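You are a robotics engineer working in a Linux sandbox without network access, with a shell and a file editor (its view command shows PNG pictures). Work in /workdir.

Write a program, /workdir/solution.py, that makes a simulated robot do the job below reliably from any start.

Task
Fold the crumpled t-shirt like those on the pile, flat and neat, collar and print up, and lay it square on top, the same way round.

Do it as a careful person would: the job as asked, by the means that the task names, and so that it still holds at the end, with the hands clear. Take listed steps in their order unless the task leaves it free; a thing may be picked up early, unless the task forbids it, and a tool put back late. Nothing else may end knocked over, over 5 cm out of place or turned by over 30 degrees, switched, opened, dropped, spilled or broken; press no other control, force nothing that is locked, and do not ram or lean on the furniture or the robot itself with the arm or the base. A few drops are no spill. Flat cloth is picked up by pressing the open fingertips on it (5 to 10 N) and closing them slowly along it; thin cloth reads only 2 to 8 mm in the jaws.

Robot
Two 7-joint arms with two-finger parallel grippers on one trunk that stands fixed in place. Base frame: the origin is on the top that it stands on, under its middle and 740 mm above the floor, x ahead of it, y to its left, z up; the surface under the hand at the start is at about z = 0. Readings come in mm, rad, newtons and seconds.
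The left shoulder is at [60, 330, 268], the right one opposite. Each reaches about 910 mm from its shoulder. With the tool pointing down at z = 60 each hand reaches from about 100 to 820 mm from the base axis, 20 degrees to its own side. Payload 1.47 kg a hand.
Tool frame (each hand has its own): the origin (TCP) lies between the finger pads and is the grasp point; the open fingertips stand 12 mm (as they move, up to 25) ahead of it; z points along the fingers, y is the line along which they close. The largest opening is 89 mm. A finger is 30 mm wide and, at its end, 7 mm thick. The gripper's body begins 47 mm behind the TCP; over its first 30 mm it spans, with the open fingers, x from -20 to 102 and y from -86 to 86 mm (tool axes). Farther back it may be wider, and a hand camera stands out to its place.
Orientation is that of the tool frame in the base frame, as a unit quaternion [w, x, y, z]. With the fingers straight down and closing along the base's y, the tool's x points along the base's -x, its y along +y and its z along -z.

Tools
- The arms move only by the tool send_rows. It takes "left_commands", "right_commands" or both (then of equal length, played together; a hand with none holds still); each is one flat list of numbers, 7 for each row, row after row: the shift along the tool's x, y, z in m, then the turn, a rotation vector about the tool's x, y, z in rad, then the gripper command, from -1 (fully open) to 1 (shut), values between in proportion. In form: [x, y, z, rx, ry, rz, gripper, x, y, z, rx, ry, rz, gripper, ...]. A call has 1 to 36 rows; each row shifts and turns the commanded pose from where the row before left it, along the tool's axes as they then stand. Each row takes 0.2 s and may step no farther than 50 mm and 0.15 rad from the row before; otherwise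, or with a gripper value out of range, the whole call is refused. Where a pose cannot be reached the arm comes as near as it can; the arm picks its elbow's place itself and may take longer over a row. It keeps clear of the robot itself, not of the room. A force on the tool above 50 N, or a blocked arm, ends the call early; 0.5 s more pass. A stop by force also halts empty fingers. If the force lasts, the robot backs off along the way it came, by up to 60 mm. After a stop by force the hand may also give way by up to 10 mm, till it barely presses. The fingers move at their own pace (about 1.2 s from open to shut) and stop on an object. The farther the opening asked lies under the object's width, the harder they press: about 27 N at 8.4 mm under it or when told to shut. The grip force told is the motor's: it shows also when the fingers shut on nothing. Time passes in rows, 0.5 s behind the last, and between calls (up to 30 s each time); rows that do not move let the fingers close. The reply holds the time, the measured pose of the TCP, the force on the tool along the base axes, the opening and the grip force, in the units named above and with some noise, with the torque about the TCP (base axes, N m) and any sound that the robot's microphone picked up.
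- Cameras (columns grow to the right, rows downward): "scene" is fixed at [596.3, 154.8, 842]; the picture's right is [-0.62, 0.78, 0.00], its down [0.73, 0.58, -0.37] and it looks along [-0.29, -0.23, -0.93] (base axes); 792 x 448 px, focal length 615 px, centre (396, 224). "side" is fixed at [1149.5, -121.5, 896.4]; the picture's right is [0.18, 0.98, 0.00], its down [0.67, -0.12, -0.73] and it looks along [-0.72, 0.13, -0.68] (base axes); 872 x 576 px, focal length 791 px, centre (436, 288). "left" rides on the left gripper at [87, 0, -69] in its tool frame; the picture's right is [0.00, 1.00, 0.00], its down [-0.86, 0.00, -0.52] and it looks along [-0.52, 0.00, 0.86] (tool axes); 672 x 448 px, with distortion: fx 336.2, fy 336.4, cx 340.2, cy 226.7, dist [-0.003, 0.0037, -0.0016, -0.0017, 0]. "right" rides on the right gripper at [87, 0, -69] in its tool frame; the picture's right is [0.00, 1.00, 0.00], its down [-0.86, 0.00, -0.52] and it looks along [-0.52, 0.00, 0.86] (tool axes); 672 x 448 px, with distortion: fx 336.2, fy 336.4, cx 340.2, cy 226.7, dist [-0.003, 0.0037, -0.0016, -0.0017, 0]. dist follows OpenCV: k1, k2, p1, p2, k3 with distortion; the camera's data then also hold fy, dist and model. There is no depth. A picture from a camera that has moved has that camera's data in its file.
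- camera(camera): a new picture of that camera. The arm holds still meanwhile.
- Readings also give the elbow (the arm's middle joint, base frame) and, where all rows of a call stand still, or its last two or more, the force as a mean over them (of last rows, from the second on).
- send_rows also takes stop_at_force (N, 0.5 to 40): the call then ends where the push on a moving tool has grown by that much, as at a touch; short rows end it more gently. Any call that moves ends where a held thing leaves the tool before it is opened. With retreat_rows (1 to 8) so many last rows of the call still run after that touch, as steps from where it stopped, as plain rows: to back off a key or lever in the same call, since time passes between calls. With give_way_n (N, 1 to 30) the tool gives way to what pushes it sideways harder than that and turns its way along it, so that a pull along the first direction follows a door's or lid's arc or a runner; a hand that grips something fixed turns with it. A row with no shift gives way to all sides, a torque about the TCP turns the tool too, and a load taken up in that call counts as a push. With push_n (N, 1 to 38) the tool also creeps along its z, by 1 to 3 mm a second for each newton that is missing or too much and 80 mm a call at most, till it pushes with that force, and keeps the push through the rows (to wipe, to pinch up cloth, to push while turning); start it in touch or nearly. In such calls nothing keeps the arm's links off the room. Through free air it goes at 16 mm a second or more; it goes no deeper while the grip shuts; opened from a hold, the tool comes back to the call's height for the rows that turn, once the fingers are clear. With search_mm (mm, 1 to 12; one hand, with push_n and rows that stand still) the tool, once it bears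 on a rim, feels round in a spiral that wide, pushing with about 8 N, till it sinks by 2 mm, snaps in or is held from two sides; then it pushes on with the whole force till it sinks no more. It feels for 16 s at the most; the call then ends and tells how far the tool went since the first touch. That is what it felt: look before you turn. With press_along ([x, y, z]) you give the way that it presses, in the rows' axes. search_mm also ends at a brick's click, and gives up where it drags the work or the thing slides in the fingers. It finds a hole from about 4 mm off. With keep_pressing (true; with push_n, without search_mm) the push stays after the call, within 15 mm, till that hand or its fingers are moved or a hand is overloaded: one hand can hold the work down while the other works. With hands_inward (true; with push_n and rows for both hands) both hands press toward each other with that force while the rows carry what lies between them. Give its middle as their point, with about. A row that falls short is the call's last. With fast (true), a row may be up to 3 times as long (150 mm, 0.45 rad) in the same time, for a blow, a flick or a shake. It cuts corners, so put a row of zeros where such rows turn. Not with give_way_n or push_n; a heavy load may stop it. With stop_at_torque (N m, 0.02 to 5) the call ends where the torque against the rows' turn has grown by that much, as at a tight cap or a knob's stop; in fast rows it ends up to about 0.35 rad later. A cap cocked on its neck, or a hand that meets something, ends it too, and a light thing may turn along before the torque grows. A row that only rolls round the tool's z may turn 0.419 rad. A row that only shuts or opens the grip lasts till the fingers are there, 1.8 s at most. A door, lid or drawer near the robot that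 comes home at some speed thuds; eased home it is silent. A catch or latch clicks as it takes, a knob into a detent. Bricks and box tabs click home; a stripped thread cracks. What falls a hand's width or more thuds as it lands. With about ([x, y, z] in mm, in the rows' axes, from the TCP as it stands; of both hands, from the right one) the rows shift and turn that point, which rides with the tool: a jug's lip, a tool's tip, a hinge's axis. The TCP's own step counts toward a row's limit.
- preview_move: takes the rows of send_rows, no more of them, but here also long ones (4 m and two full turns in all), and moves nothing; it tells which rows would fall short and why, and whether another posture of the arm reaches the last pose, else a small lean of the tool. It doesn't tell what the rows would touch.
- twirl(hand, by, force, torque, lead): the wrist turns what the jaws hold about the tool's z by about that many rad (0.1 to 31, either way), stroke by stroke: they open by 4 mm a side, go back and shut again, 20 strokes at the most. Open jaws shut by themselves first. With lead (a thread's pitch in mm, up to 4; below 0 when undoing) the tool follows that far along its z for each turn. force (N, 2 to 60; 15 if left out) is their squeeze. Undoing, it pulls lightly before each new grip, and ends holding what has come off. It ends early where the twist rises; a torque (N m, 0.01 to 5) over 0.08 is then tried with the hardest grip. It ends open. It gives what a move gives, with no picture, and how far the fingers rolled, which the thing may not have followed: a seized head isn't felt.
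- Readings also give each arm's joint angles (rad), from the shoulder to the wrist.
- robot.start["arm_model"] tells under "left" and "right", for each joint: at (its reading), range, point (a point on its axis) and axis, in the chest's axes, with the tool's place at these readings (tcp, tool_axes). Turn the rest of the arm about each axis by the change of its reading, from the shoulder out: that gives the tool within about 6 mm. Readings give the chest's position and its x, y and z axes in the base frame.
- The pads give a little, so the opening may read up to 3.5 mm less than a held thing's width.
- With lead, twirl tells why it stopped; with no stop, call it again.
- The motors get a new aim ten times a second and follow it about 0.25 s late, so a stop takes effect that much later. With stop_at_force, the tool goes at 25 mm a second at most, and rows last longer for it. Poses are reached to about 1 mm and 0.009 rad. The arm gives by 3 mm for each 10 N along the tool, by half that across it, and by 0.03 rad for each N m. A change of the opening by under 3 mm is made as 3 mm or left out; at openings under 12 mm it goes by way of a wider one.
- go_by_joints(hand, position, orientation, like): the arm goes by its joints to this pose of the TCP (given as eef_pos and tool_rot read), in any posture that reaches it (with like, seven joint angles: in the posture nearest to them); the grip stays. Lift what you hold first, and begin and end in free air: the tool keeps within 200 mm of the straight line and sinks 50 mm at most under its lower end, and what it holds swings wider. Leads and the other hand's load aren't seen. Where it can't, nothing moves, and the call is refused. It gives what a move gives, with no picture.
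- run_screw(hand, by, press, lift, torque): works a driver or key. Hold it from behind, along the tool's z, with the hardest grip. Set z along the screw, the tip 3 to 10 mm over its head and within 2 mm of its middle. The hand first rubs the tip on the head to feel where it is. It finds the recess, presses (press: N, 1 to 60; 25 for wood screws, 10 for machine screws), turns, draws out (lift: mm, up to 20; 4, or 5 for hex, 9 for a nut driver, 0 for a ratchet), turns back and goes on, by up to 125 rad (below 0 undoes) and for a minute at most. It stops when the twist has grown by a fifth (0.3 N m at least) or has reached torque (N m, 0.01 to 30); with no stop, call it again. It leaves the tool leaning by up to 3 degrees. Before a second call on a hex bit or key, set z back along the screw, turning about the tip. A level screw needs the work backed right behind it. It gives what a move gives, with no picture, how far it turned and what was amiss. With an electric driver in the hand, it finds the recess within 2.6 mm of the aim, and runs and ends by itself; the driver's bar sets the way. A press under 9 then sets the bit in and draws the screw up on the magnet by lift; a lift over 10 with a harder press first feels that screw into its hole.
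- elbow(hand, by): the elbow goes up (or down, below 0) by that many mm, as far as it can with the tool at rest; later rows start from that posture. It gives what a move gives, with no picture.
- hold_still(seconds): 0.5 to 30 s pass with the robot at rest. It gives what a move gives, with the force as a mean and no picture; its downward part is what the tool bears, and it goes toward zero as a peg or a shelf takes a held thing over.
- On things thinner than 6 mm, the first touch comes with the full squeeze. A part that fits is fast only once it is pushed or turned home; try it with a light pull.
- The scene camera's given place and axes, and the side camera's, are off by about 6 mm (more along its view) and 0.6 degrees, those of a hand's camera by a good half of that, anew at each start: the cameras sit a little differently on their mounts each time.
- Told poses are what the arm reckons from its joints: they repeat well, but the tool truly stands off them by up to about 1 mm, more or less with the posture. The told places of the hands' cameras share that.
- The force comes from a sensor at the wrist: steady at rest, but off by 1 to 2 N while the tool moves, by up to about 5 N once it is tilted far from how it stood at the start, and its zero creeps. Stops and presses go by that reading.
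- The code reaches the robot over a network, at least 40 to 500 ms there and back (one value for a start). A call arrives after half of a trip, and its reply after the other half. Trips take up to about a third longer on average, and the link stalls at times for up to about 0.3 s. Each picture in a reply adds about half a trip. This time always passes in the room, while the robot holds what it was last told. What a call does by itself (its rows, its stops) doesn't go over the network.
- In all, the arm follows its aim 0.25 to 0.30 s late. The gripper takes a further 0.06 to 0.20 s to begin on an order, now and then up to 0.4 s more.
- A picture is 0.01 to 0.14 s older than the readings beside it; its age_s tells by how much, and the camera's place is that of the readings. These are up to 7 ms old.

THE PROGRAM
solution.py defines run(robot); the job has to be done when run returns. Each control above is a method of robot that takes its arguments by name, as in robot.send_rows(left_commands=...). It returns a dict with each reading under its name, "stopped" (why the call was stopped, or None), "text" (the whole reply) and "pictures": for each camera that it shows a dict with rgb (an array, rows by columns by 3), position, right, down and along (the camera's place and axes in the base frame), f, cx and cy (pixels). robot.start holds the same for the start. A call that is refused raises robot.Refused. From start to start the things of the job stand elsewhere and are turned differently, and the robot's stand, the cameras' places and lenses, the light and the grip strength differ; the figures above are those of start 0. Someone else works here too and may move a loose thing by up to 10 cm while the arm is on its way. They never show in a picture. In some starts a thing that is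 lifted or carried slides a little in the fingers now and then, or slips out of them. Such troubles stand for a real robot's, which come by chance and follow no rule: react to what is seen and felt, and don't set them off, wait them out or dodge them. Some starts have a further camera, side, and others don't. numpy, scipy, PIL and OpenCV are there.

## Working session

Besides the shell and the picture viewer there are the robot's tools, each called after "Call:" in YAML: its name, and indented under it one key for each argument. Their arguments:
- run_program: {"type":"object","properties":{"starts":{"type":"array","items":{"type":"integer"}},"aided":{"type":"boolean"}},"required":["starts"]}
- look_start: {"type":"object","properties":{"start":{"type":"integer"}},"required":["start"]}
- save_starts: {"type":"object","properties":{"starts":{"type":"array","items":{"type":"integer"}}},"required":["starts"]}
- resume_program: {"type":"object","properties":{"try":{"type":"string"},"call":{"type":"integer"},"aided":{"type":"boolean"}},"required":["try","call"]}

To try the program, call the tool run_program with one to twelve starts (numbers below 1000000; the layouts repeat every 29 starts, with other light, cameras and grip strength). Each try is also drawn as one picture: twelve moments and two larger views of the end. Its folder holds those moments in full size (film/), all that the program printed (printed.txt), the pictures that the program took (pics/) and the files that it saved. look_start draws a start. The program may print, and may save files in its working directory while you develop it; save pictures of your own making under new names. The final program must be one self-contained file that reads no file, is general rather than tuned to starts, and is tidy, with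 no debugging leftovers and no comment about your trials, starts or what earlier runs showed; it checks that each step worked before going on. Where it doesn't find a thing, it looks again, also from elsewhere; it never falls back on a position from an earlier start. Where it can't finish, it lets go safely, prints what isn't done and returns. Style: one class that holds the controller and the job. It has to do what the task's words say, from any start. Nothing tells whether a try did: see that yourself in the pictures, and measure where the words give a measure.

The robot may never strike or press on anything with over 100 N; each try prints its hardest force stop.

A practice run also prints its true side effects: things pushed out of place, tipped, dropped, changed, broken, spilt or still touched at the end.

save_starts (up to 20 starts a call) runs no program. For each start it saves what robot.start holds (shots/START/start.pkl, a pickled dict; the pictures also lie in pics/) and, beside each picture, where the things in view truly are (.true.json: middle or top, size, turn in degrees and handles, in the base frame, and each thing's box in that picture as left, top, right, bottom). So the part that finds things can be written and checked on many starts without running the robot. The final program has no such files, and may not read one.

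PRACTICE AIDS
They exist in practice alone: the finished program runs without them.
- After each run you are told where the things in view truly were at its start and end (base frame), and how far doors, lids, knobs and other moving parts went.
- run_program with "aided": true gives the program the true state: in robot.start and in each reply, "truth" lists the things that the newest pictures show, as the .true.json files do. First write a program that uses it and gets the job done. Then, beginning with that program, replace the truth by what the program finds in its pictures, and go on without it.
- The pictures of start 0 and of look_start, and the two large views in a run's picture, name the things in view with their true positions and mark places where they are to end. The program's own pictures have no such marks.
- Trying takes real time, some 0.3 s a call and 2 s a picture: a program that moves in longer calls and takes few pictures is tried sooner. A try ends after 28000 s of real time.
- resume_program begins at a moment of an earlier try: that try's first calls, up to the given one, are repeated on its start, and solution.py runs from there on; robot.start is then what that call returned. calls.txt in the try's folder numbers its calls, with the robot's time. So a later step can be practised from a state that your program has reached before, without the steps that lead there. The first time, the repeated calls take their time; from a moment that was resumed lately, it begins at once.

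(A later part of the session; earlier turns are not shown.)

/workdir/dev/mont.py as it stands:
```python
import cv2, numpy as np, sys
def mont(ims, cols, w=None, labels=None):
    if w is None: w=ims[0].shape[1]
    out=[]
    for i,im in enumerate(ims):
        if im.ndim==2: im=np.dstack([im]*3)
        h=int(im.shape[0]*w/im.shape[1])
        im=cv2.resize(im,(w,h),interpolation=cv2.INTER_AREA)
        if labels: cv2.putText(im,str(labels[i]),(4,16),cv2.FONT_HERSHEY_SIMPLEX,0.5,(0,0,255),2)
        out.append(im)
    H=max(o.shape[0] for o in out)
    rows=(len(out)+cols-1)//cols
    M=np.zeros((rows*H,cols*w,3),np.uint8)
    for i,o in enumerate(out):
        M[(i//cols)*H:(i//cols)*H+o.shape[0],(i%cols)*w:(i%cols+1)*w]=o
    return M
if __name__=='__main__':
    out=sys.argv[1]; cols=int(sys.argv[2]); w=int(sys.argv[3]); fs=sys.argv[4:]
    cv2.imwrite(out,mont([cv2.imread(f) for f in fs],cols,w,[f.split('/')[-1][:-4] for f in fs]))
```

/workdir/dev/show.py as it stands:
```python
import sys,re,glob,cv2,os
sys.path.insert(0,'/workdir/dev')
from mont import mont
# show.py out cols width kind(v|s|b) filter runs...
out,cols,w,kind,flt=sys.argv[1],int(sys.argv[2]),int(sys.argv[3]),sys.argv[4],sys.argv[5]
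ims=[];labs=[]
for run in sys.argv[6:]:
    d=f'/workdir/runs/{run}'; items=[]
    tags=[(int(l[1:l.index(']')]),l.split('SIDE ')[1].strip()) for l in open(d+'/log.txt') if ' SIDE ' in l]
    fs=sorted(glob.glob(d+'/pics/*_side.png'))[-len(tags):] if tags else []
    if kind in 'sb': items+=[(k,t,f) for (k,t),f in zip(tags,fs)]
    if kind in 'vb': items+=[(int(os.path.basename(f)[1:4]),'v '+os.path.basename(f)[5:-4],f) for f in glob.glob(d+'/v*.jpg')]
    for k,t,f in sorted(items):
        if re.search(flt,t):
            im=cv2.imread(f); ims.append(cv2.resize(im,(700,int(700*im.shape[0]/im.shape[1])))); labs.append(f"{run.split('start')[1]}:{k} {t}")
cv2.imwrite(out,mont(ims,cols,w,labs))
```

View /tmp/a.png

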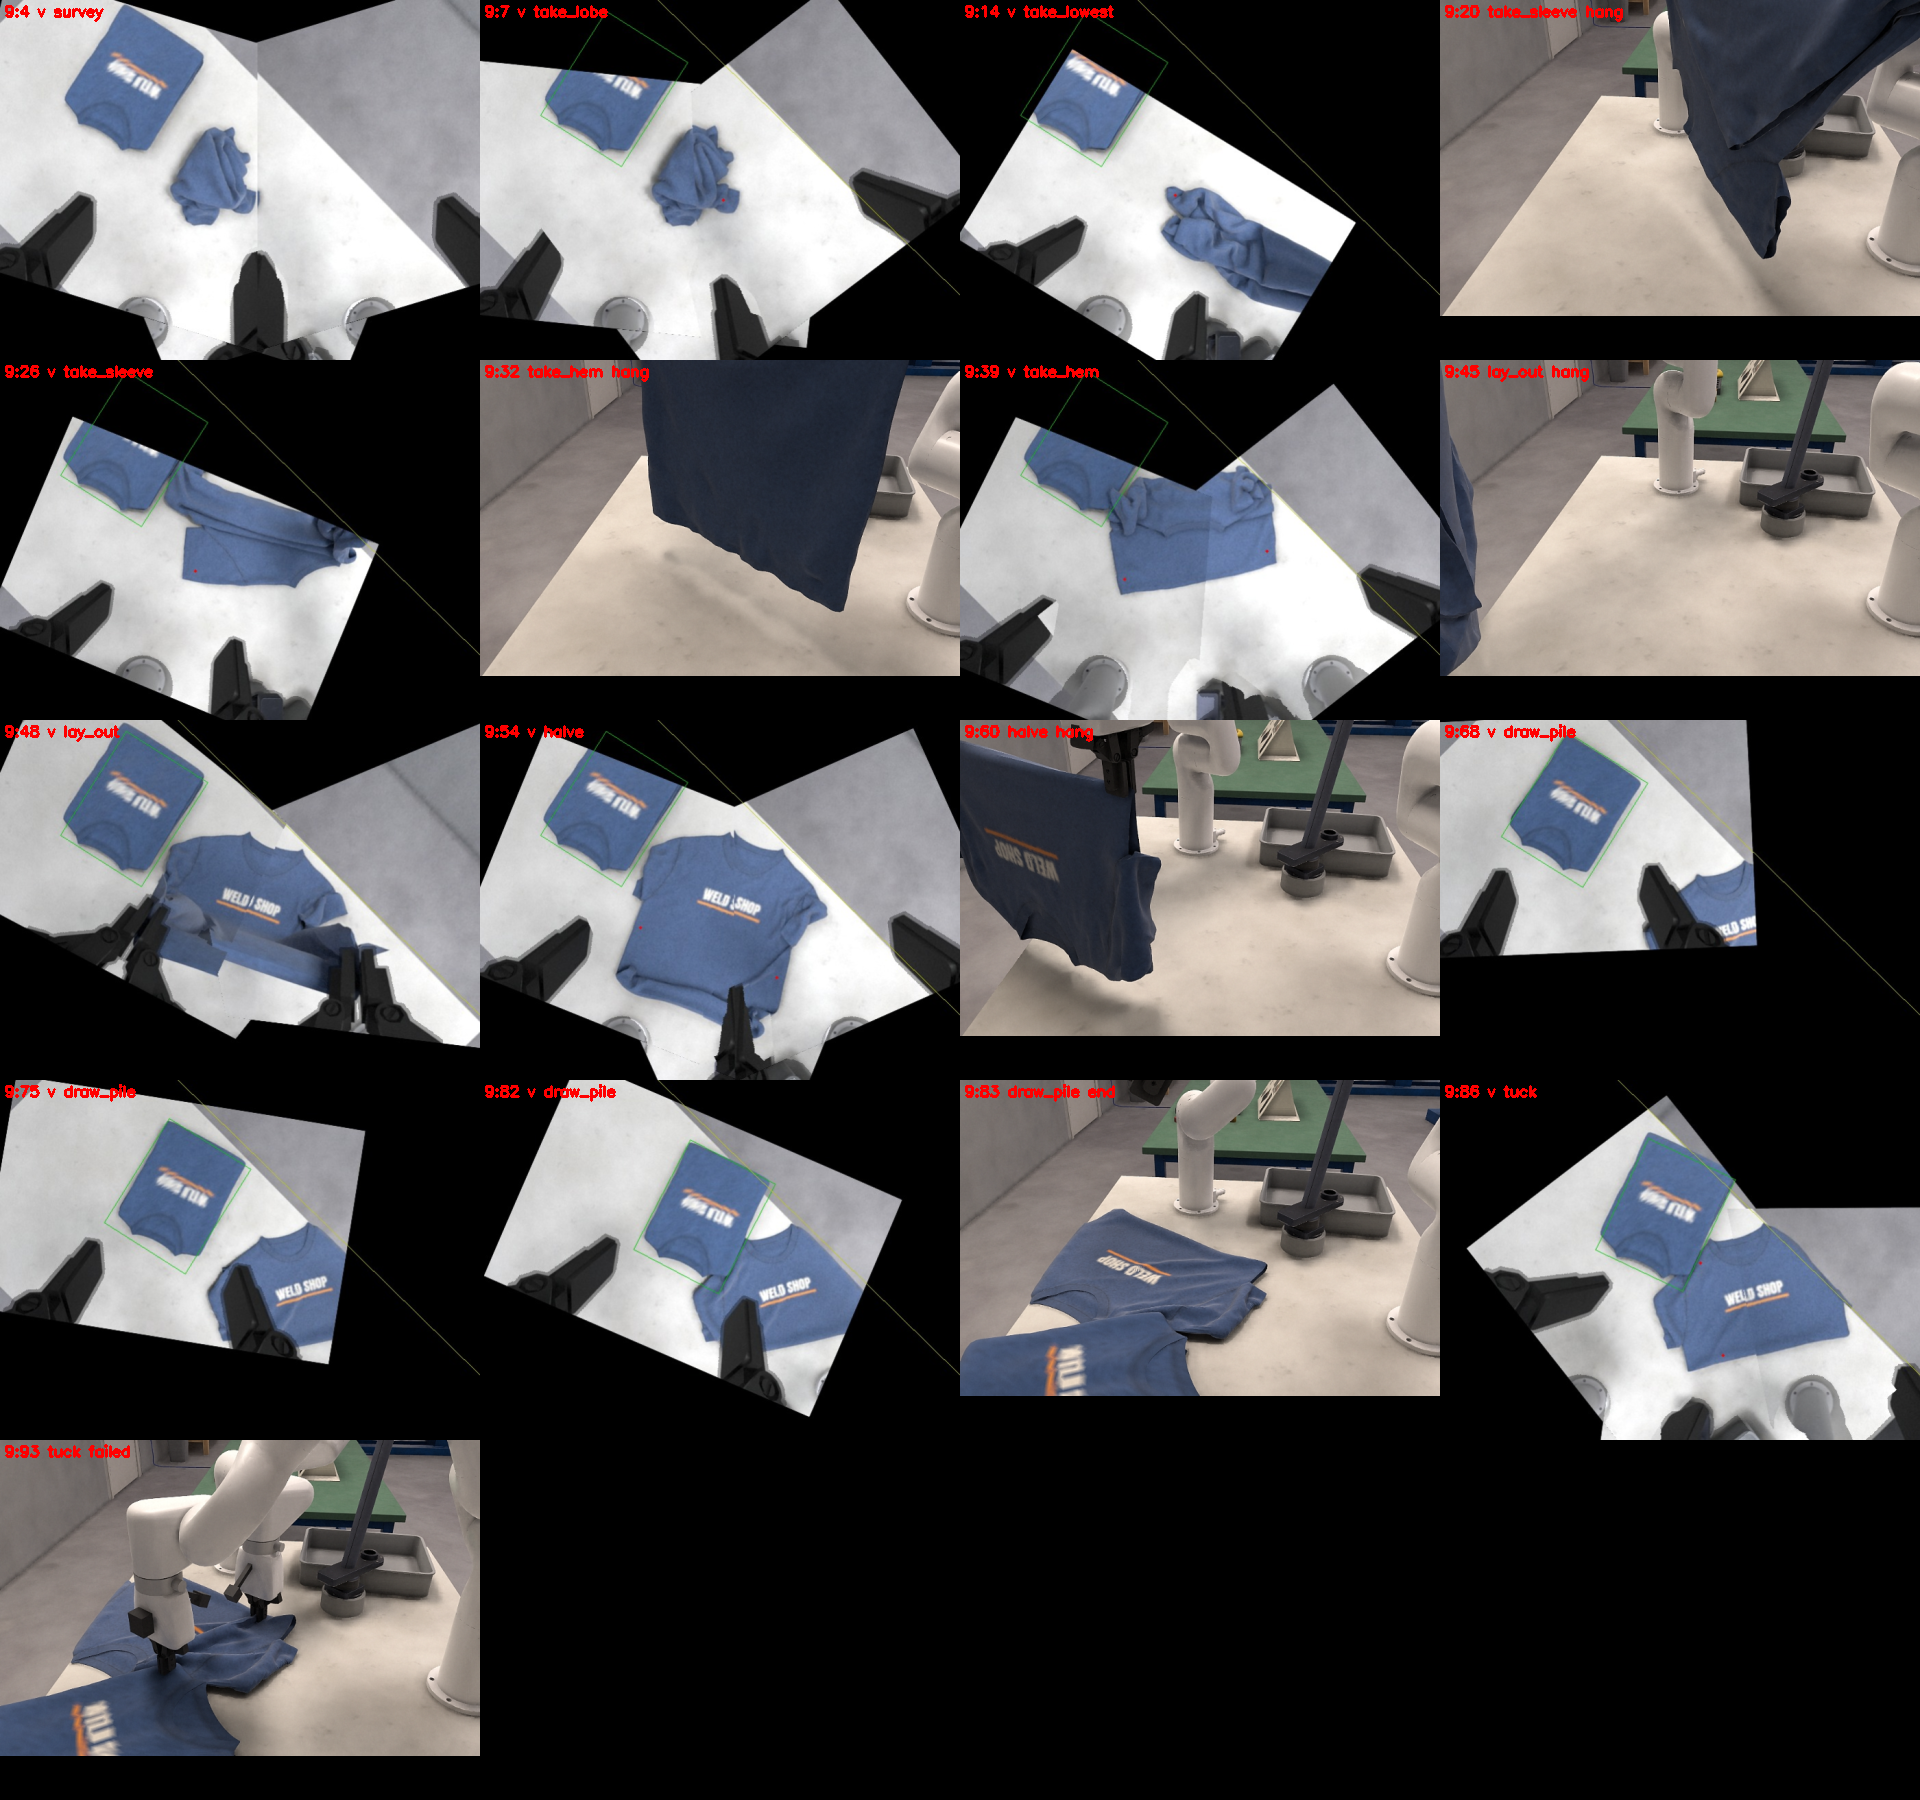

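```bash
cd /workdir; python3 dev/show.py /tmp/a.png 5 390 b . 020_start7; python3 dev/show.py /tmp/b.png 5 390 b . 020_start12 020_start27;  python3 dev/show.py /tmp/c.png 4 480 b . 020_start14; grep -h "STRETCH\|HEM_CORNERS\|BORDER\|PLAN\|=====" runs/020_start{7,12,27,14}/log.txt | cut -c1-150
```

```text
[0] t=0 w=0 ===== survey
[4] t=7 w=14 ===== draw_pile
[14] t=26 w=39 ===== take_lobe
[20] t=40 w=157 ===== take_lowest
[20] t=40 w=157    PLAN [11.6, [(240, 138), '-86.0deg']]
[28] t=72 w=676    STRETCH 641.2
[28] t=72 w=676 ===== take_hem
[28] t=72 w=676    PLAN [15.8, [(324, 162), '0.0deg']]
[28] t=72 w=676    PLAN [33.6, [(294, 150), '-172.0deg']]
[37] t=84 w=897    HEM_CORNERS [(-18, 288), (9, -219)]
[37] t=84 w=897    BORDER [95.9, '10.0deg', 24.4]
[38] t=84 w=899 ===== recover
[44] t=93 w=913 ===== draw_pile
[47] t=95 w=919 ===== take_lobe
[53] t=112 w=1158 ===== take_lowest
[53] t=112 w=1158    PLAN [11.4, [(240, 138), '-86.0deg']]
[61] t=139 w=1738    STRETCH 603.6
[61] t=139 w=1738 ===== take_hem
[61] t=139 w=1738    PLAN [18.1, [(330, 174), '0.0deg']]
[61] t=139 w=1738    PLAN [33.6, [(294, 150), '-172.0deg']]
[70] t=151 w=1933    HEM_CORNERS [(-21, 300), (-15, -204)]
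[70] t=151 w=1933    BORDER [103.1, '14.5deg', 33.1]
[71] t=151 w=1935 ===== recover
[0] t=0 w=0 ===== survey
[4] t=8 w=16 ===== draw_pile
[14] t=29 w=86 ===== take_lobe
[20] t=44 w=239 ===== take_lowest
[20] t=44 w=240    PLAN [18.9, [(210, 132), '-82.0deg']]
[28] t=74 w=675    STRETCH 667.8
[28] t=74 w=675 ===== take_sleeve
[28] t=74 w=676    PLAN [29.8, [(600, 324), '0.0deg']]
[28] t=74 w=676    PLAN [51.8, [(420, 396), '164.0deg']]
[40] t=109 w=1512    STRETCH 599.9
[40] t=109 w=1512 ===== take_hem
[40] t=109 w=1512    PLAN [60.3, [(474, -24), '-46.0deg']]
[40] t=109 w=1513    PLAN [40.7, [(294, 174), '-166.0deg']]
[49] t=123 w=1714    HEM_CORNERS [(-49, 226), (52, -65)]
[49] t=123 w=1714    BORDER [83.3, '1.1deg', 5.3]
[50] t=123 w=1716 ===== recover
[0] t=0 w=0 ===== survey
[4] t=7 w=15 ===== take_lobe
[10] t=21 w=131 ===== take_lowest
[10] t=21 w=131    PLAN [0.1, [(432, 186), '-116.0deg']]
[18] t=47 w=589    STRETCH 573.5
[18] t=47 w=589 ===== take_hem
[18] t=47 w=589    PLAN [0.7, [(450, -36), '-34.0deg']]
[18] t=47 w=589    PLAN [0.3, [(318, 24), '176.0deg']]
[27] t=59 w=831    HEM_CORNERS [(-193, 173), (-156, -227)]
[27] t=59 w=831    BORDER [104.3, '2.2deg', 9.0]
[29] t=72 w=1196 ===== lay_out
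[29] t=72 w=1196    PLAN [11.6, [(486, 90), '-16.0deg']]
[31] t=80 w=1385    STRETCH 525.5
[32] t=80 w=1388 ===== recover
[35] t=85 w=1465 ===== take_lowest
[35] t=85 w=1465    PLAN [0.0, [(372, -30), '102.0deg']]
[43] t=110 w=1848    STRETCH 539.5
[43] t=110 w=1848 ===== take_sleeve
[43] t=110 w=1848    PLAN [0.1, [(372, 42), '-6.0deg']]
[43] t=110 w=1848    PLAN [0.0, [(360, 42), '-170.0deg']]
[58] t=144 w=2457    STRETCH 577.1
[58] t=144 w=2457 ===== take_hem
[58] t=144 w=2457    PLAN [0.7, [(456, -48), '-36.0deg']]
[58] t=144 w=2457    PLAN [0.3, [(318, 24), '176.0deg']]
[67] t=155 w=2603    HEM_CORNERS [(16, 121), (-93, -175)]
[67] t=155 w=2603    BORDER [93.9, '-0.9deg', 18.4]
[68] t=155 w=2604 ===== recover
[0] t=0 w=0 ===== survey
[4] t=7 w=14 ===== take_lobe
[10] t=25 w=126 ===== take_lowest
[10] t=25 w=126    PLAN [0.0, [(396, 102), '-106.0deg']]
[18] t=54 w=644    STRETCH 563.5
[18] t=54 w=644 ===== take_sleeve
[18] t=54 w=644    PLAN [0.1, [(378, -48), '4.0deg']]
[18] t=54 w=644    PLAN [0.2, [(354, -36), '164.0deg']]
[30] t=87 w=1497    STRETCH 366.5
[30] t=87 w=1497 ===== take_sleeve
[30] t=87 w=1497    PLAN [0.0, [(360, -42), '-10.0deg']]
[30] t=87 w=1497    PLAN [0.0, [(360, -42), '-180.0deg']]
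[45] t=122 w=2104    STRETCH 447.8
[45] t=122 w=2104 ===== take_sleeve
[45] t=122 w=2104    PLAN [0.1, [(366, -42), '6.0deg']]
[45] t=122 w=2104    PLAN [0.1, [(360, -36), '146.0deg']]
[57] t=150 w=2588    STRETCH 341.5
[57] t=150 w=2588 ===== take_sleeve
[57] t=150 w=2588    PLAN [0.0, [(360, -42), '-6.0deg']]
[57] t=150 w=2588    PLAN [0.0, [(360, -42), '-178.0deg']]
[70] t=177 w=3070 ===== recover
```

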